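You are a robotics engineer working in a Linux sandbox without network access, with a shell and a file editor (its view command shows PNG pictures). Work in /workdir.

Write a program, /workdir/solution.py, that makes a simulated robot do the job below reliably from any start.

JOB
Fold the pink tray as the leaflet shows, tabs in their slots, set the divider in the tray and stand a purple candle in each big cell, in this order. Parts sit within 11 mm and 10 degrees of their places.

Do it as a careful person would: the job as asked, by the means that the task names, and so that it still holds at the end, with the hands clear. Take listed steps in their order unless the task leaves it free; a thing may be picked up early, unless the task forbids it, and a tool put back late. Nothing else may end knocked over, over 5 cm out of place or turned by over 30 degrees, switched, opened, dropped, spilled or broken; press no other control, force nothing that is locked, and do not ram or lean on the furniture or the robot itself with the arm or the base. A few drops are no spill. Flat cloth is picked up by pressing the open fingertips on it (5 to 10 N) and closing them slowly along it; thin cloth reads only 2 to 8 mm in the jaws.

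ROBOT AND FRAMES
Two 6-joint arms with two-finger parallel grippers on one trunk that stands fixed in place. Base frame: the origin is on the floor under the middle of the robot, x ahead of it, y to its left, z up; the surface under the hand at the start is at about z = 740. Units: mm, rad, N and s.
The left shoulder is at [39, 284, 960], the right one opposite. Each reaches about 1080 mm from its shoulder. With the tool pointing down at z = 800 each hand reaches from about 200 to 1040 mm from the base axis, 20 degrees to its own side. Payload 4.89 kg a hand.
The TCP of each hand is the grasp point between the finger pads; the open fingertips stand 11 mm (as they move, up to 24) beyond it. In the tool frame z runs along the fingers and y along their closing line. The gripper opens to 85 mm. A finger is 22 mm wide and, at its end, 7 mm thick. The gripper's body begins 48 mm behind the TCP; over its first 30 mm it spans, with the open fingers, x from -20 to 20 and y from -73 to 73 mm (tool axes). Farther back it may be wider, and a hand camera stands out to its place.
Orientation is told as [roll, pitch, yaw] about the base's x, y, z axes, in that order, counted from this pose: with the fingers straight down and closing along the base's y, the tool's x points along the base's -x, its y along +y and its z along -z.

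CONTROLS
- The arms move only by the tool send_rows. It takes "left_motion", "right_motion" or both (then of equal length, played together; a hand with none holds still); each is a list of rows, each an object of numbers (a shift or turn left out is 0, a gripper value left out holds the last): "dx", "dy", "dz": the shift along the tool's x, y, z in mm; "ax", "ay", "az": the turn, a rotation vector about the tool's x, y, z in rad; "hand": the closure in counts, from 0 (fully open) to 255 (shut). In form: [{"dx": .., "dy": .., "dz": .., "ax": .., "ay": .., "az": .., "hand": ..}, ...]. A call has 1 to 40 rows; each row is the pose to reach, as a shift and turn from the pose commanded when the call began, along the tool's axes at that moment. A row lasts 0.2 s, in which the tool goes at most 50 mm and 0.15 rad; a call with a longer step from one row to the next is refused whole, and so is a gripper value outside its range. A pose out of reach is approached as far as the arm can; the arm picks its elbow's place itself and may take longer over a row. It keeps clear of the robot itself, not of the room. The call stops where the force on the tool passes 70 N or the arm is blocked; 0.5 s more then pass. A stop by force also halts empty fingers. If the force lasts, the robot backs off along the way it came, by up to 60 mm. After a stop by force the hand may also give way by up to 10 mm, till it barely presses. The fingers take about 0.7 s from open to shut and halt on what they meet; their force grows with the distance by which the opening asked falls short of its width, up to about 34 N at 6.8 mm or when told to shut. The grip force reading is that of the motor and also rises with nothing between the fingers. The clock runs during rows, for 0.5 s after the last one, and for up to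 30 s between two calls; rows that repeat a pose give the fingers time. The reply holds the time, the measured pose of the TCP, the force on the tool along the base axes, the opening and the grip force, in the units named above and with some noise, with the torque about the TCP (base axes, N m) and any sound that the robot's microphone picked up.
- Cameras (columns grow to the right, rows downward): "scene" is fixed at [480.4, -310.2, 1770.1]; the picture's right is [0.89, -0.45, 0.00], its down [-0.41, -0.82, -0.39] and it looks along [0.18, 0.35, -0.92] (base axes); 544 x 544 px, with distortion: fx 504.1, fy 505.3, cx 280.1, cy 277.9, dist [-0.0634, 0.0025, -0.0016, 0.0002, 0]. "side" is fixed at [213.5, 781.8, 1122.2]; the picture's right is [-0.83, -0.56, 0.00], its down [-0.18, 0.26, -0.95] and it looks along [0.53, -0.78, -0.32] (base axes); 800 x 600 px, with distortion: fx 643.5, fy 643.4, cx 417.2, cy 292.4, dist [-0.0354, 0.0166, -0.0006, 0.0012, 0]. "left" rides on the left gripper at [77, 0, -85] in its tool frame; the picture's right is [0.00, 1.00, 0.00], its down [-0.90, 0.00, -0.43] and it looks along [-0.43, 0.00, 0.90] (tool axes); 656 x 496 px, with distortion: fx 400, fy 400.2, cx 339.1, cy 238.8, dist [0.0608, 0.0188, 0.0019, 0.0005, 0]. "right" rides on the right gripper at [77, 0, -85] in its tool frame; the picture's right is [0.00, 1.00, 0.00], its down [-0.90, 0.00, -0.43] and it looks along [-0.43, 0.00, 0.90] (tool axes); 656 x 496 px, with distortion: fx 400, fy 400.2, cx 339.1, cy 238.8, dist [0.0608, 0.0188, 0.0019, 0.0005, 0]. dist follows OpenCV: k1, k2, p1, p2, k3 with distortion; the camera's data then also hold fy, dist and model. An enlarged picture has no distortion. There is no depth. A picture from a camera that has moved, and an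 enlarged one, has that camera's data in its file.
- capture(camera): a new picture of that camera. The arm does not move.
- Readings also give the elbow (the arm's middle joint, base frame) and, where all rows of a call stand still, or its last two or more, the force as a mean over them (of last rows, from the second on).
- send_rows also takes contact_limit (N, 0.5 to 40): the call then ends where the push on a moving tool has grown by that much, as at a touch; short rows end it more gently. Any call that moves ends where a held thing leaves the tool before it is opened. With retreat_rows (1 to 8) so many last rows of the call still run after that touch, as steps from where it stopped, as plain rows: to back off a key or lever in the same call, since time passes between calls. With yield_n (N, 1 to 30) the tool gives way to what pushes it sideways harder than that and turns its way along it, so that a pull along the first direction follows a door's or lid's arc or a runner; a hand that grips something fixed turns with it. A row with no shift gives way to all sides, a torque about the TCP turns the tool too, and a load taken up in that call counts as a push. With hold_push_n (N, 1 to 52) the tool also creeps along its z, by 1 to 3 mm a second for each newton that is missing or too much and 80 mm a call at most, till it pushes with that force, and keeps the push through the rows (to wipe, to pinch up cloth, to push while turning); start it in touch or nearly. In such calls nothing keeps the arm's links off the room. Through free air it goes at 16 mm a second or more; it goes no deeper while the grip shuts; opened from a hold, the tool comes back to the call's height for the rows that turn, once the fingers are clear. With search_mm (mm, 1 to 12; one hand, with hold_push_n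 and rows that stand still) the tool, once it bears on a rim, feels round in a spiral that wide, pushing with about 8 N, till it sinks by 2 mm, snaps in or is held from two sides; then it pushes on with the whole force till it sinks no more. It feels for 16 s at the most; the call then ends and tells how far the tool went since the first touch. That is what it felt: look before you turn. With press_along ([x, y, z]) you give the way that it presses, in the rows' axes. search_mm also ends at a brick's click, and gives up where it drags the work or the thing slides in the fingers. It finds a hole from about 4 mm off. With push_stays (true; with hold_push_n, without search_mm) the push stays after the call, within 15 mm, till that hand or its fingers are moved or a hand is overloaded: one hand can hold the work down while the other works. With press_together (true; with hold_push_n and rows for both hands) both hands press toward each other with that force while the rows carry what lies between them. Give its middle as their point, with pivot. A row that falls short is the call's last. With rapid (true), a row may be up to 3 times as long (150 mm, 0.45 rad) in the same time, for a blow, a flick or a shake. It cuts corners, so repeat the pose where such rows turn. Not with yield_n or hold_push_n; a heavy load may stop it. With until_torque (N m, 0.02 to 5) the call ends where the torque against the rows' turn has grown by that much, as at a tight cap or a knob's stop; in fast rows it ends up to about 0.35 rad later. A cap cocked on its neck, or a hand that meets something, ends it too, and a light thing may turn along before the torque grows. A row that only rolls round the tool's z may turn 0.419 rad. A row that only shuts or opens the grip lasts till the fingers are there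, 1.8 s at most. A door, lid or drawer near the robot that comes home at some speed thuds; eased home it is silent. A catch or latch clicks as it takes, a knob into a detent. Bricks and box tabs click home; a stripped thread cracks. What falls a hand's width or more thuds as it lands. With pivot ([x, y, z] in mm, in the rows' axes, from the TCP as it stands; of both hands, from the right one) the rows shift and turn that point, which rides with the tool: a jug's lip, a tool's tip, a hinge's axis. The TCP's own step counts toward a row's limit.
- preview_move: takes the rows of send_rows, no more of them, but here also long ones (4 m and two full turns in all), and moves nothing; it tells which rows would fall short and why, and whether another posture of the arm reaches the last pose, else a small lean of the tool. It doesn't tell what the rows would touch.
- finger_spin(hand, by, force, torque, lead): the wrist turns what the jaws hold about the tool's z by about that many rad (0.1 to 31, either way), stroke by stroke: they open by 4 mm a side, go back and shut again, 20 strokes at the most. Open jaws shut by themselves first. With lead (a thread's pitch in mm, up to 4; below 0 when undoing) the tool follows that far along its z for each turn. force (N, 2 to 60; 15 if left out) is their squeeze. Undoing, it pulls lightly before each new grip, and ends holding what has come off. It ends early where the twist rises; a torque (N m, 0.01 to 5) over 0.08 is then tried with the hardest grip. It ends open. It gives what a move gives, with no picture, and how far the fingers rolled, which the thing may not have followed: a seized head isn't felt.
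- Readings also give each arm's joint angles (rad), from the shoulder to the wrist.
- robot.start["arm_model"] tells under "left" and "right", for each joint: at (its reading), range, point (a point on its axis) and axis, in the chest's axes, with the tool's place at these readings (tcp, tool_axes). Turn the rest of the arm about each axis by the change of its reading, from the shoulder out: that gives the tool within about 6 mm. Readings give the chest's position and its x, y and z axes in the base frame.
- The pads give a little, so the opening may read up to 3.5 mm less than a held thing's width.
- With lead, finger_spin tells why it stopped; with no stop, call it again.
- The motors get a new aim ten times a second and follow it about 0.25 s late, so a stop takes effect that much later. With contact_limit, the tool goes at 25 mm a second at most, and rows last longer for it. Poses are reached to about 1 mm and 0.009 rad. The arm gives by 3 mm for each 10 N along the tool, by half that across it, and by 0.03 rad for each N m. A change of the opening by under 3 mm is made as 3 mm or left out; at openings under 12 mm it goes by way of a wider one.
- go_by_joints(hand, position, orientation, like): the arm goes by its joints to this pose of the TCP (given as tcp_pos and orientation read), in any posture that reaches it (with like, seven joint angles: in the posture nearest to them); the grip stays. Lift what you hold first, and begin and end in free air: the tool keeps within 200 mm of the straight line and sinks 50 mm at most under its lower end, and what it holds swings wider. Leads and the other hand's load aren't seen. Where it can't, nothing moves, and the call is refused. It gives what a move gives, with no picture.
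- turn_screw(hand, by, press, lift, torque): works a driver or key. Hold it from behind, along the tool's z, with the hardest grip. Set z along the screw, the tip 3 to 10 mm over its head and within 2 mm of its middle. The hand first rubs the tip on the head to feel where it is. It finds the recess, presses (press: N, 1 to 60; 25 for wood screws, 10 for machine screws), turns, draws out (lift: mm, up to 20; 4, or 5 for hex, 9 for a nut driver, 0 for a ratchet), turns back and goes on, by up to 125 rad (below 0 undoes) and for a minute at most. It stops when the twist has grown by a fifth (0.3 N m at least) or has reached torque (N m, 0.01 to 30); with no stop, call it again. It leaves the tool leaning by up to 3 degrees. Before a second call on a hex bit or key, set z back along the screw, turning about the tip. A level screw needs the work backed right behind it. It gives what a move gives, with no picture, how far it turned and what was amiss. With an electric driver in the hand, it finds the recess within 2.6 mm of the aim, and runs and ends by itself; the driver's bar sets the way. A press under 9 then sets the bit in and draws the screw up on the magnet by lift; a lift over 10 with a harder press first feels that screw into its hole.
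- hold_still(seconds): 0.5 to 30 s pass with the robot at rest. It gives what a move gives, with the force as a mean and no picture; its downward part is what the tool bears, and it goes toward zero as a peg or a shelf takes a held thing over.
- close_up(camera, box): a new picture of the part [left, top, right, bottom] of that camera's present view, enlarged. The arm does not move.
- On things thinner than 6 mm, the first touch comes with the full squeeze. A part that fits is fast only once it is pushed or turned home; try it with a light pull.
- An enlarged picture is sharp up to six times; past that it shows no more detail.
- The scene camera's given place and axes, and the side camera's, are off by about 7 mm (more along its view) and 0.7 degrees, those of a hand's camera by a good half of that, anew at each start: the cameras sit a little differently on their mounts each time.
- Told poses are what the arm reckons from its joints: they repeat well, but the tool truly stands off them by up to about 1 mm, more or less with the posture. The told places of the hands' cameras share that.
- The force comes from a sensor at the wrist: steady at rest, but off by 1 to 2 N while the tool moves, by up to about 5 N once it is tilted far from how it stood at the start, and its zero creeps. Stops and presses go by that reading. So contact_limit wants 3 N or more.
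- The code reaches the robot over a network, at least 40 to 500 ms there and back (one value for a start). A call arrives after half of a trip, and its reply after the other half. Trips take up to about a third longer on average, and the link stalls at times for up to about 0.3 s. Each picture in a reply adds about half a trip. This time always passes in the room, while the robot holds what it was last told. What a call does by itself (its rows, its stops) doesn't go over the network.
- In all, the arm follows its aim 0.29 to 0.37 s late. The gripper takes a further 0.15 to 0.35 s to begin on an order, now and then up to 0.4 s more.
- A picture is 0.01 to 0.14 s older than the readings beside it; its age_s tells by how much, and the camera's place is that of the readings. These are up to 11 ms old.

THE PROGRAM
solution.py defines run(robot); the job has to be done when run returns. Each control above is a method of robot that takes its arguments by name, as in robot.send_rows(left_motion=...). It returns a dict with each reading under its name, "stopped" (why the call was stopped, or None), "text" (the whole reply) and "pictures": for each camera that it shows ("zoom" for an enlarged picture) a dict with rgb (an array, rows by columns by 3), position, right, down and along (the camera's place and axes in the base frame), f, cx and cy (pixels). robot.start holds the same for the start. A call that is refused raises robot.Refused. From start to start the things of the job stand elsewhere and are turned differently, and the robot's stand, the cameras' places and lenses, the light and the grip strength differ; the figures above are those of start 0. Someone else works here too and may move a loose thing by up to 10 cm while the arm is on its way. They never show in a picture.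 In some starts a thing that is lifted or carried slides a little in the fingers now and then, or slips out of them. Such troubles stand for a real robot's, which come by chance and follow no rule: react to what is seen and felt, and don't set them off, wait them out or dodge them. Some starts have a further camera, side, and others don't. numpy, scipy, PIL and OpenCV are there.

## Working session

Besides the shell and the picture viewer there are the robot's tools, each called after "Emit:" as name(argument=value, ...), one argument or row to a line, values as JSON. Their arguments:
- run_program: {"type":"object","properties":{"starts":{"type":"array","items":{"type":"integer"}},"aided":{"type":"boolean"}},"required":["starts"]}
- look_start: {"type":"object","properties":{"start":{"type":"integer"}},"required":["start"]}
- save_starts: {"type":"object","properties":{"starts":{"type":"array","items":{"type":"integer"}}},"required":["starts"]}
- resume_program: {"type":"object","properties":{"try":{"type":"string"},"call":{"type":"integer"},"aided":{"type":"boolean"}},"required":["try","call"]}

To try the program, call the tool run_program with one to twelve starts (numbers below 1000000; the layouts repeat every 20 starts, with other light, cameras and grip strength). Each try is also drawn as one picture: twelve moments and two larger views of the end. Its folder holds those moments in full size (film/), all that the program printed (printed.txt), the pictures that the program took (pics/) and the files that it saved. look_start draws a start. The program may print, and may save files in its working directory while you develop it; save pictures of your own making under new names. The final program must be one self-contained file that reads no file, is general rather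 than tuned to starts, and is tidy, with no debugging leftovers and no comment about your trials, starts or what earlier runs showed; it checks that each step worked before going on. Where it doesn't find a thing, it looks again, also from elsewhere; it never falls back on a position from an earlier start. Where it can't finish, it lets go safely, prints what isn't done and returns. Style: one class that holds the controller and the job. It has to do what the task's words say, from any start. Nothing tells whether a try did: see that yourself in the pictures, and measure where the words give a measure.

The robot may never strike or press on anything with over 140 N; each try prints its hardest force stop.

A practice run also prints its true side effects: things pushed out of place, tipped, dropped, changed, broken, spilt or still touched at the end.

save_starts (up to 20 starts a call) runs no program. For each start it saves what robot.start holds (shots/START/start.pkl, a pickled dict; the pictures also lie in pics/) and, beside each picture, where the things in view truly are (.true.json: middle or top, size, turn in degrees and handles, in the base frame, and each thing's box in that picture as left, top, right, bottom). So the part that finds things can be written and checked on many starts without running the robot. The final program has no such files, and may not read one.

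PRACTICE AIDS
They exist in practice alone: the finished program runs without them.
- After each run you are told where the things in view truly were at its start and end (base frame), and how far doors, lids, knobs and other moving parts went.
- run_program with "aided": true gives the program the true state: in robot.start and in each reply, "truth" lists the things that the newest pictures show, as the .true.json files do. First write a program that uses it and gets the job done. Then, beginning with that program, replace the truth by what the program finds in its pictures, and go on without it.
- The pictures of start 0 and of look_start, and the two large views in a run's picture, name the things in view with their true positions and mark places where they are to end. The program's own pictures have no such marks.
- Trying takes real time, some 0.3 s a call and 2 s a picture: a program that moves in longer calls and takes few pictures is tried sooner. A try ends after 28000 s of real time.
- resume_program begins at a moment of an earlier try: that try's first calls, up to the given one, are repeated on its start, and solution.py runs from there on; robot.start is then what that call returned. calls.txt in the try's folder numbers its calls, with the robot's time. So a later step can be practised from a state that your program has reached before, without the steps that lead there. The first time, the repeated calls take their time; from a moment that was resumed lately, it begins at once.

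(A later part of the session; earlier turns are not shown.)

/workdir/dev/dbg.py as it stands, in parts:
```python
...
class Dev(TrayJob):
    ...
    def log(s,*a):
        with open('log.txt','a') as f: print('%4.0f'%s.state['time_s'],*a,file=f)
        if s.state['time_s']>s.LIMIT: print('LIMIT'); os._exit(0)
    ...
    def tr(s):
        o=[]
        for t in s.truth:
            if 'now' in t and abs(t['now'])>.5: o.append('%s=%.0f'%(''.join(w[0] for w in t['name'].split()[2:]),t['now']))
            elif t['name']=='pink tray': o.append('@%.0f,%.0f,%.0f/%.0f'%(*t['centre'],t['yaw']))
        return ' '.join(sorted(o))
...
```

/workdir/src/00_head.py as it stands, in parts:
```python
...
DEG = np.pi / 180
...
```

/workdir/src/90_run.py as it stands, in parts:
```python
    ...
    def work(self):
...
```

```bash
cd /workdir; cat solution.py | sed -n 965,1308p
```

```text
    def stretch(self, hand, *places):
        return max(np.linalg.norm((place - self.base[hand])[:2]) for place in places)

    def choose_hand(self, thing, goal):
        """The hand that reaches both places best, else the one nearer the thing. The other makes way."""
        hand = min(SIDE, key=lambda hand: self.stretch(hand, thing, goal))
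        if self.stretch(hand, thing, goal) > UPRIGHT_REACH:
            hand = min(SIDE, key=lambda hand: self.stretch(hand, thing))
        self.park(HAND[-SIDE[hand]], (max if hand == 'right' else min)(thing[1], goal[1]))
        return hand

    def clearance(self, waypoint):
        """The least gap between the hand at a waypoint and what stands on the table."""
        position, axes, opening, _ = waypoint
        boxes = np.r_[self.gripper_boxes(opening), [list(itertools.product(*box)) for box in HAND_BOXES]]
        points = np.concatenate([(boxes[:, :, None] * t + boxes[:, None] * (1 - t)).reshape(-1, 3) for t in (0.25, 0.5)])
        points = position + points @ axes.T
        gaps = [np.min(points[:, 2] - TABLE - self.on_map(self.relief, points))]
        return min(gaps + [np.linalg.norm(points - candle, axis=1).min() - 26 for candle in self.candles])

    def first_possible(self, hand, waypoints):
        """The first of the waypoints where the hand has room, and that it reaches from behind and from above."""
        def way(position, axes, *_):
            return [(position + offset, axes, None, 40) for offset in (-75 * axes[:, 2], 0, 85 * UP)]

        roomy = (waypoint for waypoint in waypoints
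                 if all(self.in_reach(hand, *step[:2]) for step in way(*waypoint)) and self.clearance(waypoint) > 0)
        return next((waypoint for waypoint in itertools.islice(roomy, 30) if self.can_reach(hand, *way(*waypoint))), None)

    def free_spots(self, hand, radius):
        """Bare places on the table that the hand reaches, the nearest to the tray first."""
        spots = np.stack(np.meshgrid(MAP_X[::15], MAP_Y[::15], TABLE), axis=-1).reshape(-1, 3)
        room = self.on_map(CELL * ndimage.distance_transform_edt(self.relief == 0), spots)
        gaps = [self.inside_edge(spots)] + [np.linalg.norm(spots - candle, axis=1) for candle in self.candles]
        room = np.minimum(room, np.min(gaps, axis=0) - 30)
        tray = self.on_card(0, 0)
        filler = min(SIDE, key=lambda hand: self.stretch(hand, tray))
        spots = [spot for spot in spots[room > radius] if self.stretch(hand, spot) < UPRIGHT_REACH - 60]
        return sorted(spots, key=lambda spot: np.linalg.norm(spot - tray) + 0.5 * self.stretch(hand, spot)
                      + 10 * max(self.stretch(filler, spot) - UPRIGHT_REACH + 60, 0))

    def take(self, hand, grasp, width, has_moved):
        """Goes down onto a thing, after a last look at it, grips it and lifts it over everything else."""
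        position, axes, opening, _ = grasp

        def short_of(distance, pace):
            return position - distance * axes[:, 2], axes, opening, pace

        if has_moved(self.look(hand, short_of(75, 45))):
            raise RuntimeError('it has been moved')
        self.go(hand, short_of(30, 20))
        if self.move({hand: [short_of(0, 4)]}, contact_limit=5) and np.linalg.norm(self.aim[hand][0] - position) > 4:
            raise RuntimeError('the fingers met something')
        self.go(hand, self.aim[hand] + (max(width - 12, 0), 5), rest=3)
        if abs(self.opening(hand) - width + 1) > 4:
            self.go(hand, self.aim[hand] + (opening, 5), rest=3)
            raise RuntimeError('the fingers missed it')
        self.carrier = hand
        self.go(hand, (self.aim[hand][0] + 15 * UP, axes, None, 8))
        self.rise(hand, 95, pace=20)

    def held(self, hand, thing):
        """A thing's middle and axes in the tool frame."""
        position, axes = self.aim[hand]
        return (thing[:3] - position) @ axes, axes.T @ self.axes_of(thing)

    def carried(self, hand, held):
        """The pose in which the hand now has what it holds."""
        position, axes = self.aim[hand]
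        return self.as_pose(position + axes @ held[0], axes @ held[1])

    @staticmethod
    def bringing(held, middle, axes, pace=35):
        """The waypoint that gives the held thing this middle and these axes."""
        tool = axes @ held[1].T
        return middle - tool @ held[0], tool, None, pace

    def lower(self, hand, release, guarded, pace=2.5):
        """Lowers what the hand holds to the waypoint, feeling for the last part. Returns how far above it stopped."""
        position, axes, _, _ = release
        self.go(hand, (position + guarded * UP, axes, None, 15), rest=1)
        self.move({hand: [(position - 4 * UP, axes, None, pace)]}, contact_limit=4)
        return self.pose(hand)[0][2] - position[2]

    def let_go(self, hand, opening):
        self.carrier = None
        self.go(hand, self.aim[hand] + (opening, 5), rest=3)
        self.go(hand, (self.aim[hand][0] + 30 * UP, self.aim[hand][1], None, 12))
        self.rise(hand, 120)

    def put_aside(self, hand):
        """Puts whatever the hand holds on a bare place."""
        self.rise(hand, 95)
        position, axes = self.aim[hand]
        for spot in self.free_spots(hand, 50 if self.opening(hand) > 20 else 110)[:1]:
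            position = np.r_[spot[:2], position[2]]
        self.go(hand, (position, axes, None, 35))
        self.lower(hand, (np.r_[position[:2], TABLE + 8 - self.tip_length(0) * axes[2, 2]], axes, None, 0), 85, pace=4)
        self.let_go(hand, self.opening(hand) + 20)

    # ------------------------------------------------------------------ the divider

    def divider_grasps(self, hand):
        """Ways to pinch the middle of a short strip, the handiest first."""
        axes, grasps = self.axes_of(self.divider), []
        for end, side in itertools.product((1, -1), repeat=2):
            tool = axes @ self.attitude(side * np.pi / 2)
            tip = self.divider[:3] + axes @ [end * STRIP_AT, 0, 6 - DIVIDER_HALF[2]]
            grasps.append((tip - self.tip_length(0) * tool[:, 2], tool, 26, 0))
        return sorted(grasps, key=lambda grasp: self.stretch(hand, grasp[0] + 200 * grasp[1][:, 0]))

    def set_divider(self):
        hand = self.choose_hand(self.divider[:3], self.on_card(0, 0))
        views = self.look_around(hand, self.divider[:3], 260)
        self.divider, share = self.find_divider(views)
        grasp = self.first_possible(hand, self.divider_grasps(hand))
        if share < 0.3 or not grasp:
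            raise RuntimeError('the divider is not there, or cannot be gripped')

        def has_moved(view):
            divider, now = self.fit_divider([view], self.divider, (10, 10, 0, 0.1, 0, 0))
            return now < share / 2 or np.linalg.norm(divider[:3] - self.divider[:3]) > 5

        self.take(hand, grasp, 2 * STRIP_HALF, has_moved)
        held = ((self.divider[:3] - grasp[0]) @ grasp[1], grasp[1].T @ self.axes_of(self.divider))
        half_turn = np.pi * (held[1][0, 1] * SIDE[hand] < 0)

        def over_tray(bottom, u=0.0, v=0.0):
            return self.bringing(held, self.on_card(u, v, bottom + DIVIDER_HALF[2]), self.turn((self.card[2] + half_turn) * UP))

        self.go(hand, over_tray(85))
        for u, v in ((0, 0), (0, 0), (0, 1.5), (0, -1.5), (1.5, 0), (-1.5, 0)):
            view = self.look(hand, over_tray(RIM + 16))
            held = self.held(hand, self.check_held_divider(view, self.carried(hand, held)))
            if self.lower(hand, over_tray(FLOOR, u, v), RIM + 4) < 5:
                return self.let_go(hand, 22)
        raise RuntimeError('the divider did not go into the tray')

    def check_held_divider(self, view, divider):
        """Finds the tray under the held divider, and how the divider sits in the fingers."""
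        before = self.card[:2].copy()
        if self.track_card([view]) < 0.4 or np.linalg.norm(self.card[:2] - before) > 15:
            raise RuntimeError('the tray has been moved')
        divider, share = self.fit_over_tray([view], divider, (20, 10, 5, 3))
        if share < 0.3:
            raise RuntimeError('the divider is not in the fingers')
        return divider

    def fit_over_tray(self, views, guess, reaches, spread=(3, 3, 4, 0.03, 0.08, 0.08)):
        """Fits the divider where it is seen against the tray."""
        return self.fit(views, self.divider_faces, 'not pink', guess, spread, reaches)

    def seat(self, u=0.0, v=0.0):
        """The pose of the divider when it lies in the tray."""
        return np.r_[self.on_card(u, v, FLOOR + DIVIDER_HALF[2]), self.card[2], 0, 0]

    def look_into_tray(self):
        hand = self.choose_hand(self.on_card(0, 0), self.on_card(0, 0))
        views = self.look_around(hand, self.on_card(0, 0, 20), 260, ahead=25)
        if self.track_card(views) < 0.4:
            raise RuntimeError('the tray is not where it was')
        return views

    def check_divider(self):
        """Looks whether the divider lies on the tray's floor, and notes how far it is off the middle."""
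        views = self.look_into_tray()
        seat = self.seat()
        divider, share = self.fit_over_tray(views, seat, (8, 5, 3, 3))
        if share < 0.3 or np.linalg.norm(divider[:3] - seat[:3]) > 6 or np.linalg.norm(divider[3:] - seat[3:]) > 5 * DEG:
            raise RuntimeError('the divider does not lie in the tray')
        self.divider_offset = ((divider[:3] - seat[:3]) @ self.turn(self.card[2] * UP))[:2]

    # ------------------------------------------------------------------ the candles

    def cell(self, index, z=0.0):
        u, v = self.divider_offset
        return self.on_card(CELLS[index] + (u / 2 if CELLS[index] else u), v, z)

    def candle_grasps(self, hand, candle):
        """Ways to grip a candle, the best first: from its top, across it so as to stand it up, or just to turn it."""
        axis = self.axes_of(candle)[:, 2]
        axis = UP if axis[2] > np.cos(6 * DEG) else axis
        heading, behind = np.arctan2(axis[1], axis[0]), self.bearing(hand, candle[:3]) + np.pi
        from_top = [self.turn(self.tilt_onto(axis)) @ self.attitude(behind + swing * DEG)
                    for swing in sorted(range(-165, 166, 15), key=abs) if axis[2] > np.cos(45 * DEG)]
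        across = [self.attitude(heading + (side < 0) * np.pi, side * lean * DEG) for side in (1, -1) for lean in (30, 20, 10, 0, -10)]
        for tool in from_top + sorted(across, key=lambda tool: tool[:, 2] @ axis + (tool[:, 0] @ axis < -0.6)):
            on_top = -tool[:, 2] @ axis > np.cos(NEARLY_ALONG)
            for depth in (-1.5,) if on_top else (10, 3):
                yield candle[:3] + 4 * axis + (depth - self.tip_length(CANDLE_WIDTH)) * tool[:, 2], tool, 58, 0

    def candle_releases(self, hand, held):
        """Ways to put the held candle on a bare place: upright or nearly so, else lying handily."""
        spots = self.free_spots(hand, 50)[:40:2]
        camera_side = np.arctan2(held[1][0, 1], held[1][0, 0])
        wrist = -held[1][2]
        spin = np.arctan2(wrist[1], wrist[0]) if np.hypot(*wrist[:2]) > 0.1 else camera_side
        for tilt, spot, swing, side in itertools.product((0, 10, 20, 88), spots, (90, 65, 115), (-1, 1)):
            heading = self.bearing(hand, spot) + side * SIDE[hand] * swing * DEG
            axes = self.turn(tilt * DEG * np.cross(UP, self.toward(heading))) @ self.turn((heading + np.pi - spin) * UP)
            lowest = np.concatenate(self.candle_faces(self.as_pose(np.zeros(3), axes)))[:, 2].min() - 1
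            position, tool, _, pace = self.bringing(held, spot - lowest * UP, axes)
            yield position, tool, 58, pace

    def check_held_candle(self, hand, held, view):
        """How the candle now sits in the fingers."""
        if self.opening(hand) < CANDLE_WIDTH - 7:
            self.carrier = None
            raise RuntimeError('the candle is not in the fingers')
        for tilt in (0, 0.2):
            candle, share = self.fit_candle([view], self.carried(hand, held), (3, 3, 3, 0, tilt, tilt), (25, 12, 6, 4))
            if share > 0.35:
                return self.held(hand, candle)
        return held

    def move_candle(self, middle, index):
        """Stands the candle in the cell, or first on the table if it has to be gripped anew."""
        hand = self.choose_hand(middle, self.cell(index))
        views = self.look_around(hand, middle, 220)
        near = [seen for seen in self.search_candles(views) if np.linalg.norm(seen - middle) < 30]
        candle, share = self.find_candle(views, near[0]) if near else (None, 0.0)
        if share < 0.3:
            raise RuntimeError('the candle is not there')
        self.candles = [other for other in self.candles if other is not middle]
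        grasp = self.first_possible(hand, self.candle_grasps(hand, candle))
        if not grasp:
            raise RuntimeError('the candle cannot be gripped')

        def has_moved(view):
            now, fits = self.fit_candle([view], candle, (8, 8, 0, 0, 0, 0))
            return fits < 0.2 or np.linalg.norm(now[:3] - candle[:3]) > 4

        self.take(hand, grasp, CANDLE_WIDTH, has_moved)
        held = ((candle[:3] - grasp[0]) @ grasp[1], grasp[1].T @ self.axes_of(candle))
        if -held[1][2, 2] > np.cos(NEARLY_ALONG) and self.stretch(hand, self.cell(index)) < UPRIGHT_REACH:
            return self.stand_in_cell(hand, held, index)
        held = self.check_held_candle(hand, held, self.capture(hand))
        release = self.first_possible(hand, self.candle_releases(hand, held))
        if not release:
            raise RuntimeError('there is no place to stand the candle up')
        self.go(hand, (release[0] + 85 * UP, release[1], None, 35))
        self.lower(hand, release, 15)
        self.let_go(hand, 62)

    def stand_in_cell(self, hand, held, index):
        def standing(foot):
            tool = self.attitude(self.card[2] + np.pi)
            axis = tool @ held[1][:, 2]
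            upright = self.turn(-self.tilt_onto(axis)) if axis[2] < np.cos(4 * DEG) else np.eye(3)
            return self.bringing(held, foot + CANDLE_FOOT * UP, upright @ tool @ held[1])

        for _ in range(3):
            view = self.look(hand, standing(self.on_card(max(CELLS[index], 0), 0, RIM + 25)))
            held = self.check_held_candle(hand, held, view)
            seat = self.seat(*self.divider_offset)
            divider, share = self.fit_over_tray([view], seat, (20, 10, 5, 3), (6, 6, 0, 0.05, 0, 0))
            if share < 0.4:
                raise RuntimeError('the tray has been moved')
            self.card[:3] += (divider - seat)[[0, 1, 3]]
            self.go(hand, standing(self.cell(index, RIM + 12)))
            if self.lower(hand, standing(self.cell(index, FLOOR)), 26) < 7:
                return self.let_go(hand, 54)
            self.rise(hand, RIM + 45)
        raise RuntimeError('the candle did not go into its cell')

    def is_filled(self, views, index):
        """Whether a candle is seen to stand in the cell: its heart is over the middle, at the right height."""
        place = self.cell(index, FLOOR + CANDLE_FOOT + CANDLE_HEART)
        seen = [(view, self.heart_seen(view, place)) for view in views]
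        seen = [(view, pixel) for view, pixel in seen if pixel is not None]
        if len(seen) < 2:
            return False
        heart = least_squares(lambda point: np.concatenate([self.project(view, point) - pixel for view, pixel in seen]),
                              place, loss='soft_l1').x
        return np.linalg.norm((heart - place)[:2]) < 10 and abs(heart[2] - place[2]) < 7

    def empty_cells(self, views):
        """The big cells where no candle stands. Takes a closer look if too few candles are seen outside the tray."""
        def empty(views):
            return [index for index in range(len(CELLS)) if not self.is_filled(views, index)]

        places = (np.reshape(self.candles, (-1, 3)) - self.on_card(0, 0)) @ self.turn(self.card[2] * UP)
        outside = np.any(np.abs(places[:, :2]) > (END_HINGE, WALL_HINGE), axis=1).sum()
        return empty(views if len(empty(views)) <= outside else self.look_into_tray())


    # ------------------------------------------------------------------ the job

    def attempt(self, action, *arguments):
        """Tries an action. After trouble nothing is left in the hands, so that the robot can look anew."""
        try:
            action(*arguments)
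            return True
        except (RuntimeError, self.robot.Refused) as trouble:
            print(f'{action.__name__.replace("_", " ")}: {trouble}')
            if self.carrier and action != self.put_aside:
                self.attempt(self.put_aside, self.carrier)
            return False

    def make_tray(self):
        self.survey()
        self.lay_out_card()
        for hand in SIDE:
            self.calibrate(hand)
        self.fold_tray()

    def put_in_divider(self):
        for tries in range(6):
            if self.attempt(self.survey, tries > 1):
                self.attempt(self.set_divider)
                if self.attempt(self.check_divider):
                    return
        raise RuntimeError('six tries failed')

    def put_in_candles(self):
        failures = 0
        for _ in range(16):
            empty = self.empty_cells(self.survey(widely=failures > 0))
            if not empty:
                return
            if failures > 5:
                break
            filled = [self.cell(index, 26) for index in range(len(CELLS)) if index not in empty]
            loose = [candle for candle in self.candles if all(np.linalg.norm(candle - cell) > 22 for cell in filled)]
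            loose.sort(key=lambda candle: np.linalg.norm(candle - self.on_card(0, 0)))
            done = loose and self.attempt(self.move_candle, loose[failures // 2 % len(loose)], empty[0])
            failures = 0 if done else failures + 1
        raise RuntimeError(f'{len(empty)} of the big cells have no candle')

    def work(self):
        steps = [(self.make_tray, 'folding the tray'), (self.put_in_divider, 'setting the divider in it'),
                 (self.put_in_candles, 'standing the candles in it')]
        while steps and self.attempt(steps[0][0]):
            steps.pop(0)
        for hand in SIDE:
            self.rise(hand, 120)
        for hand in SIDE:
            self.attempt(self.park, hand, self.card[1])
        print('Not done: ' + ', '.join(name for _, name in steps) + '.' if steps else 'The job is done.')


def run(robot):
    TrayJob(robot).work()
```

View /workdir/runs/055_start4125/film.png

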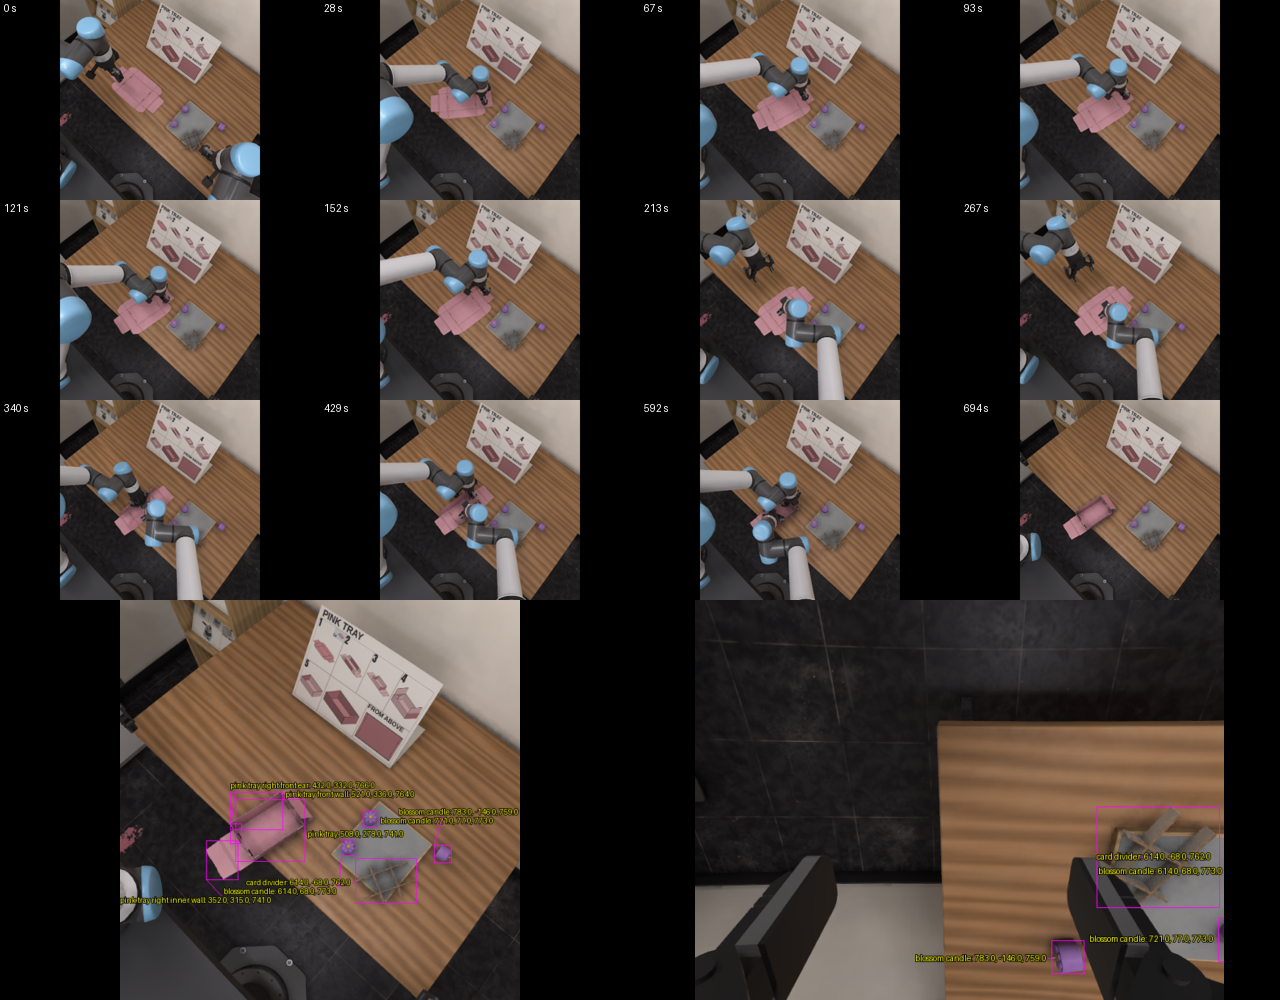

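```bash
cd /workdir; head -5 runs/055_start4125/calls.txt; wc -l runs/055_start4125/calls.txt; grep -n -i -E "reach|stop|short" runs/055_start4125/calls.txt | head -30; ls runs/055_start4125/pics | head -80; cat dev/dbg.py; cat /tmp/x.py; cat /tmp/t.py; cat dev/mk.sh
```

```text
1 1.2 s send_rows
2 3.0 s send_rows
3 3.2 s capture
4 3.4 s capture
5 5.5 s send_rows
275 runs/055_start4125/calls.txt
000_left.json
000_left.png
000_right.json
000_right.png
000_scene.json
000_scene.png
000_side.json
000_side.png
003_left.json
003_left.png
004_right.json
004_right.png
007_left.json
007_left.png
008_right.json
008_right.png
012_left.json
012_left.png
020_left.json
020_left.png
031_left.json
031_left.png
039_left.json
039_left.png
050_left.json
050_left.png
060_left.json
060_left.png
068_left.json
068_left.png
076_left.json
076_left.png
084_left.json
084_left.png
092_left.json
092_left.png
104_left.json
104_left.png
106_left.json
106_left.png
109_left.json
109_left.png
111_left.json
111_left.png
116_right.json
116_right.png
118_right.json
118_right.png
121_right.json
121_right.png
123_right.json
123_right.png
125_left.json
125_left.png
126_right.json
126_right.png
131_left.json
131_left.png
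149_left.json
149_left.png
150_right.json
150_right.png
155_left.json
155_left.png
171_left.json
171_left.png
172_right.json
172_right.png
176_right.json
176_right.png
193_left.json
193_left.png
194_right.json
194_right.png
198_right.json
198_right.png
212_left.json
212_left.png
213_right.json
213_right.png


# ---- development only
import time, pickle, os
np.set_printoptions(precision=1,suppress=True,linewidth=170)
class Dev(TrayJob):
    truth=[]; n=0; VERBOSE=False; QUIET=True
    LIMIT=1e9
    def log(s,*a):
        with open('log.txt','a') as f: print('%4.0f'%s.state['time_s'],*a,file=f)
        if s.state['time_s']>s.LIMIT: print('LIMIT'); os._exit(0)
    def capture(s,camera):
        r=s.robot.capture(camera=camera); s.truth=r.get('truth',[])
        v=s.prepare(camera,r['pictures'][camera]); v['rgb']=r['pictures'][camera]['rgb']; s.n+=1; v['n']=s.n
        os.makedirs('dump',exist_ok=True)
        pickle.dump(dict(camera=camera,picture={k:x for k,x in r['pictures'][camera].items() if k!='rgb'},state={k:x for k,x in s.state.items() if k not in('pictures','truth')},truth=s.truth,card=s.card.copy(),slack=s.slack.copy(),divider=s.divider,divider_offset=s.divider_offset,mount={k:m.copy() for k,m in s.mount.items()}),open('dump/%03d.pkl'%s.n,'wb'))
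        return v
    def tr(s):
        o=[]
        for t in s.truth:
            if 'now' in t and abs(t['now'])>.5: o.append('%s=%.0f'%(''.join(w[0] for w in t['name'].split()[2:]),t['now']))
            elif t['name']=='pink tray': o.append('@%.0f,%.0f,%.0f/%.0f'%(*t['centre'],t['yaw']))
        return ' '.join(sorted(o))
    def cs(s): return '%s %.1f %s'%(s.card[:2],s.card[2]/DEG,' '.join('%.0f'%a for a in s.card[3:]/DEG) if s.card[3:].any() else '')
    def move(s,paths,**o):
        r=super().move(paths,**o)
        if r and 'contact_limit' not in o: s.log('STOP',list(paths),r[:110])
        if s.VERBOSE:
            for h in paths:
                p,R=s.pose(h); T=s.turn(s.card[2]*UP)
                s.log('  ',h[0],(p+R[:,2]*s.tip_length(s.opening(h))-s.on_card(0,0))@T,'err',(p-s.aim[h][0])@T,'F',s.force(h)@T,'w%.1f'%s.opening(h),'clk',s.clicks)
        return r
    def track_card(s,views):
        r=super().track_card(views)
        if r<.7 or not s.QUIET: s.log('card',''.join(v['camera'][0] for v in views),s.cs(),'sh%.2f'%r,s.tr())
        return r
    def survey(s,*a,**k):
        r=super().survey(*a,**k); s.log('survey div',s.divider[:3],'cand',*[c[:2] for c in s.candles])
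        if not s.mount['left'].any(): s.log('edge',s.table_edge[350],'goal',s.work_place(),'fault %.0f'%s.folding_fault(s.work_place()))
        return r
    def err(s,name,x,up=0):
        T=[t for t in s.truth if t['name']==name]; c=x[:3]+up*s.axes_of(x)[:,2]
        if not T: return '%s unseen'%c
        t=min(T,key=lambda t:np.linalg.norm(c-t['centre']))
        return '%s err%s tilt %.0f/%d'%(t['centre'],c-t['centre'],np.hypot(*x[4:6])/DEG,t['tilt'])+(' dyaw %.1f'%(s.wrap(x[3]-t['yaw']*DEG,np.pi)/DEG) if not up else ' h%.0f'%(np.arctan2(-x[4],x[5])/DEG))
    def find_divider(s,views):
        r=super().find_divider(views)
        if len(views)==3: s.log('divider',s.err('card divider',r[0]),'sh%.2f'%r[1])
        return r
    def find_candle(s,views,m):
        r=super().find_candle(views,m); s.log('candle',s.err('blossom candle',r[0],5),'sh%.2f'%r[1]); return r
    def fit_candle(s,views,g,*a):
        r=super().fit_candle(views,g,*a)
        if len(views)==1: s.log(' recheck',r[0][:3]-g[:3],s.err('blossom candle',r[0],5),'sh%.2f'%r[1],'w%.1f'%s.opening(views[0]['camera']))
        return r
    def lower(s,hand,*a,**k):
        r=super().lower(hand,*a,**k); s.log(' lower',hand,'%.1f'%r,s.force(hand)); return r
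    def first_possible(s,hand,w):
        r=super().first_possible(hand,w)
        if r: s.log(' pose',hand,r[0],'wrist',-r[1][:,2],'cam',r[1][:,0],'clear %.0f'%s.clearance(r))
        return r
    def is_filled(s,views,i):
        r=super().is_filled(views,i); T=s.turn(s.card[2]*UP)
        if r: s.log('filled',i,*['%s t%d'%((t['centre']-s.cell(i))@T,t['tilt']) for t in s.truth if t['name']=='blossom candle' and np.linalg.norm(t['centre']-s.cell(i,22))<25])
        return r
    def can_reach(s,hand,*w):
        poses=s.interpolate(hand,[(p,a,None,40) for p,a,_,_ in w],stride=5)
        t=s.robot.preview_move(**{hand+'_motion':s.rows(hand,poses)})['text']
        if 'fall short' in t: s.log(' no reach',hand,w[-1][0],-w[-1][1][:,2],len(poses),t[:130])
        return 'fall short' not in t
    def fit(s,*a,**k):
        r=super().fit(*a,**k)
        if k.get('calibrate'): s.log('calib',len(a[0]),r[0][:2],'%.2f'%(r[0][2]/DEG),r[0][13:16],r[0][16:]/DEG,'sh%.2f'%r[1],s.tr())
        if a[2]=='not pink': s.log(' divfit',r[0][:3]-a[3][:3],s.err('card divider',r[0]),'sh%.2f'%r[1])
        return r
    def attempt(s,action,*a):
        s.log('>>',action.__name__,*a)
        def act(*a):
            try: action(*a)
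            except (RuntimeError,s.robot.Refused) as e: s.log('!!',action.__name__,str(e)[:150]); raise
        act.__name__=action.__name__
        return super().attempt(action if action==s.put_aside else act,*a)
    def inspect(s,*a):
        r=super().inspect(*a); s.log('insp',s.cs(),'sh%.2f'%r,s.tr(),'clk',s.clicks); return r
def run(robot):
    j=Dev(robot)
    j.work()
def restore(j,run,n):
    import glob
    d=pickle.load(open(glob.glob('/workdir/runs/%03d_*'%run)[0]+'/dump/%03d.pkl'%n,'rb')) if isinstance(run,int) else pickle.load(open('/workdir/runs/'+run+'/dump/%03d.pkl'%n,'rb'))
    j.card=d['card']; j.mount=d['mount']; j.slack=d.get('slack',j.slack); j.divider=d.get('divider'); j.divider_offset=d.get('divider_offset')
    j.room=np.full((len(MAP_X),len(MAP_Y)),100.); j.table_edge=np.full(len(MAP_Y),400.)
_carry=TrayJob.carry_edge
def _vcarry(s,*a,**k):
    s.VERBOSE=True
    try: _carry(s,*a,**k)
    finally: s.VERBOSE=False
Dev.carry_edge=_vcarry
def auto_restore(j):
    """restores from the first dump taken after the moment resumed"""
    import glob
    S=j.robot.start
    for r in sorted(glob.glob('/workdir/runs/*/dump'),reverse=True):
        fs=sorted(glob.glob(r+'/*.pkl'))
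        if len(fs)<20: continue
        D=[pickle.load(open(f,'rb')) for f in fs]
        for k,d in enumerate(D[:-1]):
            if abs(d['state']['time_s']-S['time_s'])<1.2 and np.allclose(d['state']['left_tcp_pos'],S['left_tcp_pos'],atol=1.5) and D[k+1]['state']['time_s']>d['state']['time_s']:
                restore(j,r.split('/')[-2],k+2); j.log('restored',r,k+2); return
    raise SystemExit('no dump')
Dev.carry_edge=_carry
def run(robot):
    j=Dev(robot); j.LIMIT=1800; j.work()
class T(Dev):
    SPY=False; CAP=True
    def move(s,paths,**o):
        r=super().move(paths,**o)
        if s.SPY:
            tr={}
            for c in ('left','right')*s.CAP:
                for t in s.robot.capture(camera=c).get('truth',[]): tr[t['name']]=t
            s.truth=list(tr.values())
            T=s.turn(s.card[2]*UP); out=[]
            for h in SIDE:
                p,R=s.pose(h)
                out.append('%s%s F%s w%.1f'%(h[0].upper() if h in paths else h[0],(p+R[:,2]*s.tip_length(s.opening(h))-s.on_card(0,0))@T,s.force(h)@T,s.opening(h)))
            s.log(*out,'clk',s.clicks,' '.join(w for w in s.tr().split() if w[0]=='@' or w[:3] in ('riw','row','rwt','liw','low','lwt')))
        return r
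    def carry_edge(s,*a,**k):
        TrayJob.carry_edge(s,*a,**k); s.SPY=True; s.log(s.cs())
    def hold(s,*a,**k):
        super().hold(*a,**k); s.SPY=True; s.log(s.cs())
#!/bin/bash
cat /workdir/src/[0-9]*.py "$@" > /workdir/solution.py
python -m py_compile /workdir/solution.py
```

```bash
cd /workdir; cat dev/mont.py; ls runs/055_start4125/pics | grep png | tail -22 | tr '\n' ' '; sed -n 205,275p runs/055_start4125/calls.txt | tr '\n' ';'; python - <<'E'
import cv2,glob,numpy as np
fs=sorted(glob.glob('/workdir/runs/055_start4125/pics/*_left.png'))
fs=[f for f in fs if 12<=int(f.split('/')[-1][:3])<=104]+fs[-7:-6]
ims=[]
for f in fs:
    im=cv2.resize(cv2.imread(f),(328,248)); cv2.putText(im,f.split('/')[-1],(5,20),0,.6,(0,255,255),2); ims.append(im)
while len(ims)%4: ims.append(ims[0]*0)
cv2.imwrite('/tmp/v.png',np.vstack([np.hstack(ims[i:i+4]) for i in range(0,len(ims),4)]))
E
```

```text
import sys,glob
from PIL import Image
d=glob.glob('/workdir/runs/%s*'%sys.argv[1])[0]+'/pics/'
sel=[glob.glob(d+'%03d_*.png'%int(n))[0] for n in sys.argv[2:]]
W,H=492,372
im=Image.new('RGB',(W*min(len(sel),3),H*((len(sel)+2)//3)))
for i,f in enumerate(sel):
    a=Image.open(f).crop((190,120,490,347)).resize((W,H),Image.LANCZOS); im.paste(a,((i%3)*W,(i//3)*H))
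im.save('/tmp/v.png')
194_right.png 198_right.png 212_left.png 213_right.png 217_left.png 231_left.png 232_right.png 236_left.png 255_left.png 256_right.png 260_left.png 272_left.png 273_right.png 277_left.png 288_left.png 289_right.png 293_left.png 304_left.png 305_right.png 309_left.png 320_left.png 321_right.png 205 504.4 s send_rows;206 508.7 s send_rows;207 510.9 s send_rows;208 513.1 s send_rows;209 514.8 s send_rows;210 516.2 s send_rows;211 519.0 s send_rows;212 519.1 s capture;213 519.4 s capture;214 522.9 s send_rows;215 525.9 s send_rows;216 528.1 s send_rows;217 528.3 s capture;218 531.5 s send_rows;219 538.7 s send_rows;220 545.8 s send_rows;221 550.2 s send_rows;222 552.4 s send_rows;223 554.4 s send_rows;224 556.2 s send_rows;225 557.7 s send_rows;226 560.5 s send_rows;227 560.6 s capture;228 560.9 s capture;229 564.4 s send_rows;230 567.4 s send_rows;231 569.6 s send_rows;232 569.7 s capture;233 572.9 s send_rows;234 580.0 s send_rows;235 587.2 s send_rows;236 591.6 s send_rows;237 593.8 s send_rows;238 596.0 s send_rows;239 597.8 s send_rows;240 599.1 s send_rows;241 602.1 s send_rows;242 602.2 s capture;243 602.5 s capture;244 606.2 s send_rows;245 609.3 s send_rows;246 611.5 s send_rows;247 611.7 s capture;248 614.8 s send_rows;249 622.0 s send_rows;250 629.2 s send_rows;251 633.6 s send_rows;252 635.7 s send_rows;253 637.7 s send_rows;254 639.6 s send_rows;255 641.0 s send_rows;256 643.8 s send_rows;257 643.9 s capture;258 644.1 s capture;259 647.7 s send_rows;260 650.6 s send_rows;261 652.8 s send_rows;262 653.0 s capture;263 656.1 s send_rows;264 663.3 s send_rows;265 670.5 s send_rows;266 674.9 s send_rows;267 676.9 s send_rows;268 679.1 s send_rows;269 680.9 s send_rows;270 682.5 s send_rows;271 685.3 s send_rows;272 685.4 s capture;273 685.6 s capture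;274 690.1 s send_rows;275 693.5 s send_rows;
```

View /tmp/v.png

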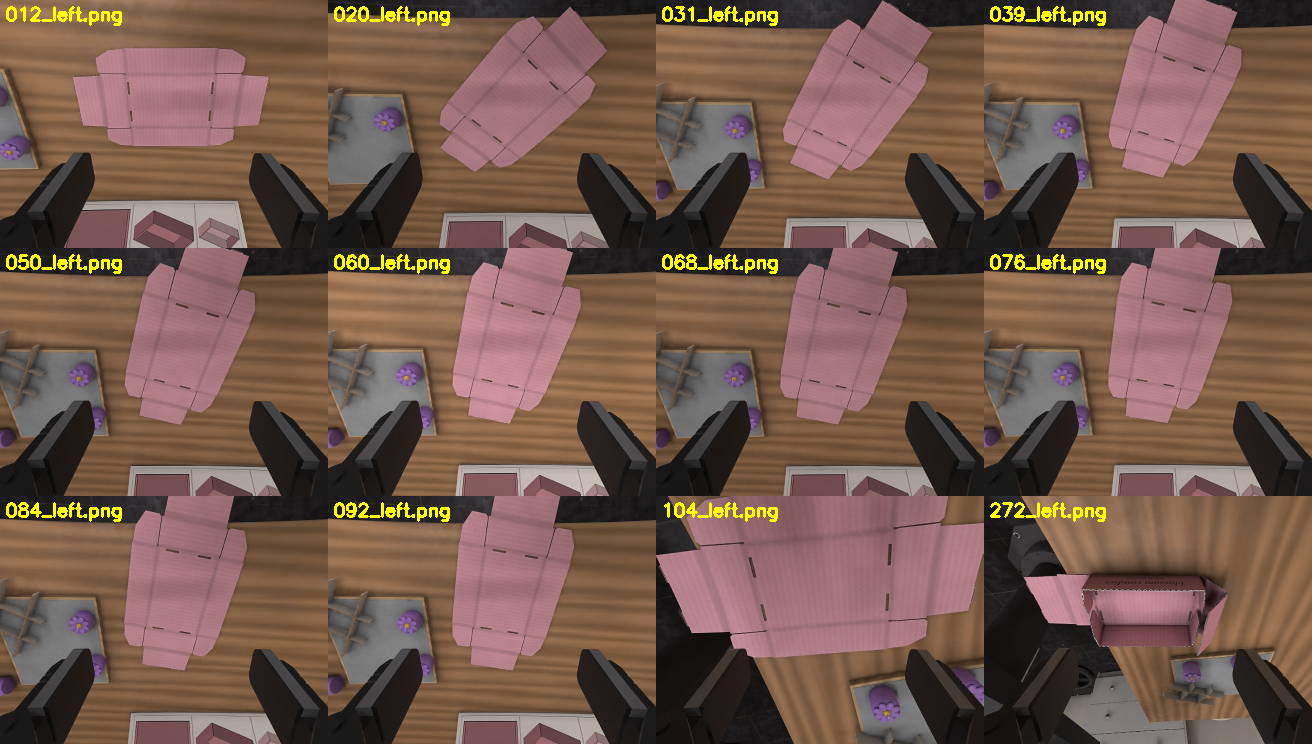

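```bash
cd /workdir; cat > /tmp/x2.py <<'E'
class D2(Dev):
    def slide_card(s,path):
        s.log('slide from',path[0][:2],'%.1f'%(path[0][2]/DEG),'to',path[-1][:2],'via',path[8][:2],'%.1f'%(path[8][2]/DEG),s.tr())
        s.VERBOSE=True
        try: super().slide_card(path)
        finally: s.VERBOSE=False
    def move(s,paths,**o):
        r=super().move(paths,**o)
        if r and 'reach' in r: s.log(s.state['text'][:900]); s.log([(h,paths[h][-1][0]) for h in paths])
        if s.VERBOSE: s.log('     M',s.state['left_moment'],s.state['left_orientation'])
        return r
def run(robot):
    j=D2(robot); j.LIMIT=620; j.work()
E
dev/mk.sh dev/dbg.py /tmp/x2.py
```

```text
(no output)
```

Emit:
run_program(
  starts=[4125],
  aided=true,
)

```text
start 4125: the program ran to its end; ended at 628 s after 262 calls; force stops 0; side effects: none; picture: runs/056_start4125/film.png
truly, at the start (base frame, mm): pink tray middle [634.0, 387.0, 741.0], turned 90.0 degrees; card divider middle [614.0, -68.0, 762.0], turned -29.0 degrees; blossom candle middle [721.0, 77.0, 773.0], turned -51.0 degrees; blossom candle middle [614.0, 68.0, 773.0], turned 108.0 degrees; blossom candle middle [783.0, -146.0, 759.0], turned -173.0 degrees; pink tray back wall middle [554.0, 386.0, 741.0], turned to -0.0 degrees (shut 90.0, open 0.0); pink tray right back ear middle [556.0, 494.0, 741.0], turned to -0.0 degrees (shut 90.0, open 0.0); pink tray left back ear middle [557.0, 279.0, 741.0], turned to 0.0 degrees (shut 90.0, open 0.0); pink tray right outer wall middle [634.0, 496.0, 741.0], turned to 0.0 degrees (shut 90.0, open 0.0); pink tray left outer wall middle [635.0, 277.0, 741.0], turned to 0.0 degrees (shut 90.0, open 0.0); pink tray right wall top middle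 [633.0, 522.0, 741.0], turned to -0.0 degrees (shut 90.0, open 0.0); pink tray left wall top middle [635.0, 252.0, 741.0], turned to -0.0 degrees (shut 90.0, open 0.0); pink tray front wall middle [714.0, 387.0, 741.0], turned to -0.0 degrees (shut 90.0, open 0.0); pink tray right inner wall middle [633.0, 548.0, 741.0], turned to -0.0 degrees (shut 90.0, open 0.0); pink tray left inner wall middle [635.0, 226.0, 741.0], turned to -0.0 degrees (shut 90.0, open 0.0); pink tray right front ear middle [712.0, 495.0, 741.0], turned to -0.0 degrees (shut 90.0, open 0.0)
truly, at the end (base frame, mm): pink tray middle [571.0, 249.0, 741.0], turned 176.0 degrees; card divider middle [614.0, -68.0, 762.0], turned -29.0 degrees; blossom candle middle [721.0, 77.0, 773.0], turned -51.0 degrees; blossom candle middle [614.0, 68.0, 773.0], turned 108.0 degrees; blossom candle middle [783.0, -146.0, 759.0], turned -173.0 degrees; pink tray right wall top middle [487.0, 255.0, 788.0], turned to 95.3 degrees (shut 90.0, open 0.0); pink tray left wall top middle [654.0, 243.0, 788.0], turned to 95.7 degrees (shut 90.0, open 0.0); pink tray back wall middle [567.0, 193.0, 765.0], turned to 89.0 degrees (shut 90.0, open 0.0); pink tray front wall middle [574.0, 305.0, 765.0], turned to 89.0 degrees (shut 90.0, open 0.0); pink tray right inner wall middle [489.0, 254.0, 765.0], turned to 85.2 degrees (shut 90.0, open 0.0); pink tray right outer wall middle [485.0, 255.0, 765.0], turned to 89.5 degrees (shut 90.0, open 0.0); pink tray right back ear middle [485.0, 222.0, 763.0], turned to 89.5 degrees (shut 90.0, open 0.0); pink tray left inner wall middle [651.0, 244.0, 764.0], turned to 83.4 degrees (shut 90.0, open 0.0); pink tray left outer wall middle [656.0, 243.0, 765.0], turned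 to 89.4 degrees (shut 90.0, open 0.0); pink tray left back ear middle [652.0, 211.0, 763.0], turned to 89.5 degrees (shut 90.0, open 0.0); pink tray right front ear middle [489.0, 287.0, 763.0], turned to 89.5 degrees (shut 90.0, open 0.0)
truly, parts that move: pink tray back wall turns from 90 (shut) to 0 (open) degrees: -0 at the start, -0 to 138.5 on the way, 89 at the end; pink tray right back ear turns from 90 (shut) to 0 (open) degrees: -0 at the start, -2.5 to 154.2 on the way, 89.5 at the end; pink tray left back ear turns from 90 (shut) to 0 (open) degrees: 0 at the start, -2.5 to 155 on the way, 89.5 at the end; pink tray right outer wall turns from 90 (shut) to 0 (open) degrees: 0 at the start, -0.4 to 90.5 on the way, 89.5 at the end; pink tray left outer wall turns from 90 (shut) to 0 (open) degrees: 0 at the start, -0.1 to 90.5 on the way, 89.4 at the end; pink tray right wall top turns from 90 (shut) to 0 (open) degrees: -0 at the start, -0.1 to 102 on the way, 95.3 at the end; pink tray left wall top turns from 90 (shut) to 0 (open) degrees: -0 at the start, -0 to 98 on the way, 95.7 at the end; pink tray front wall turns from 90 (shut) to 0 (open) degrees: -0 at the start, -0 to 138.8 on the way, 89 at the end
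set divider: it has been moved
LIMIT
```

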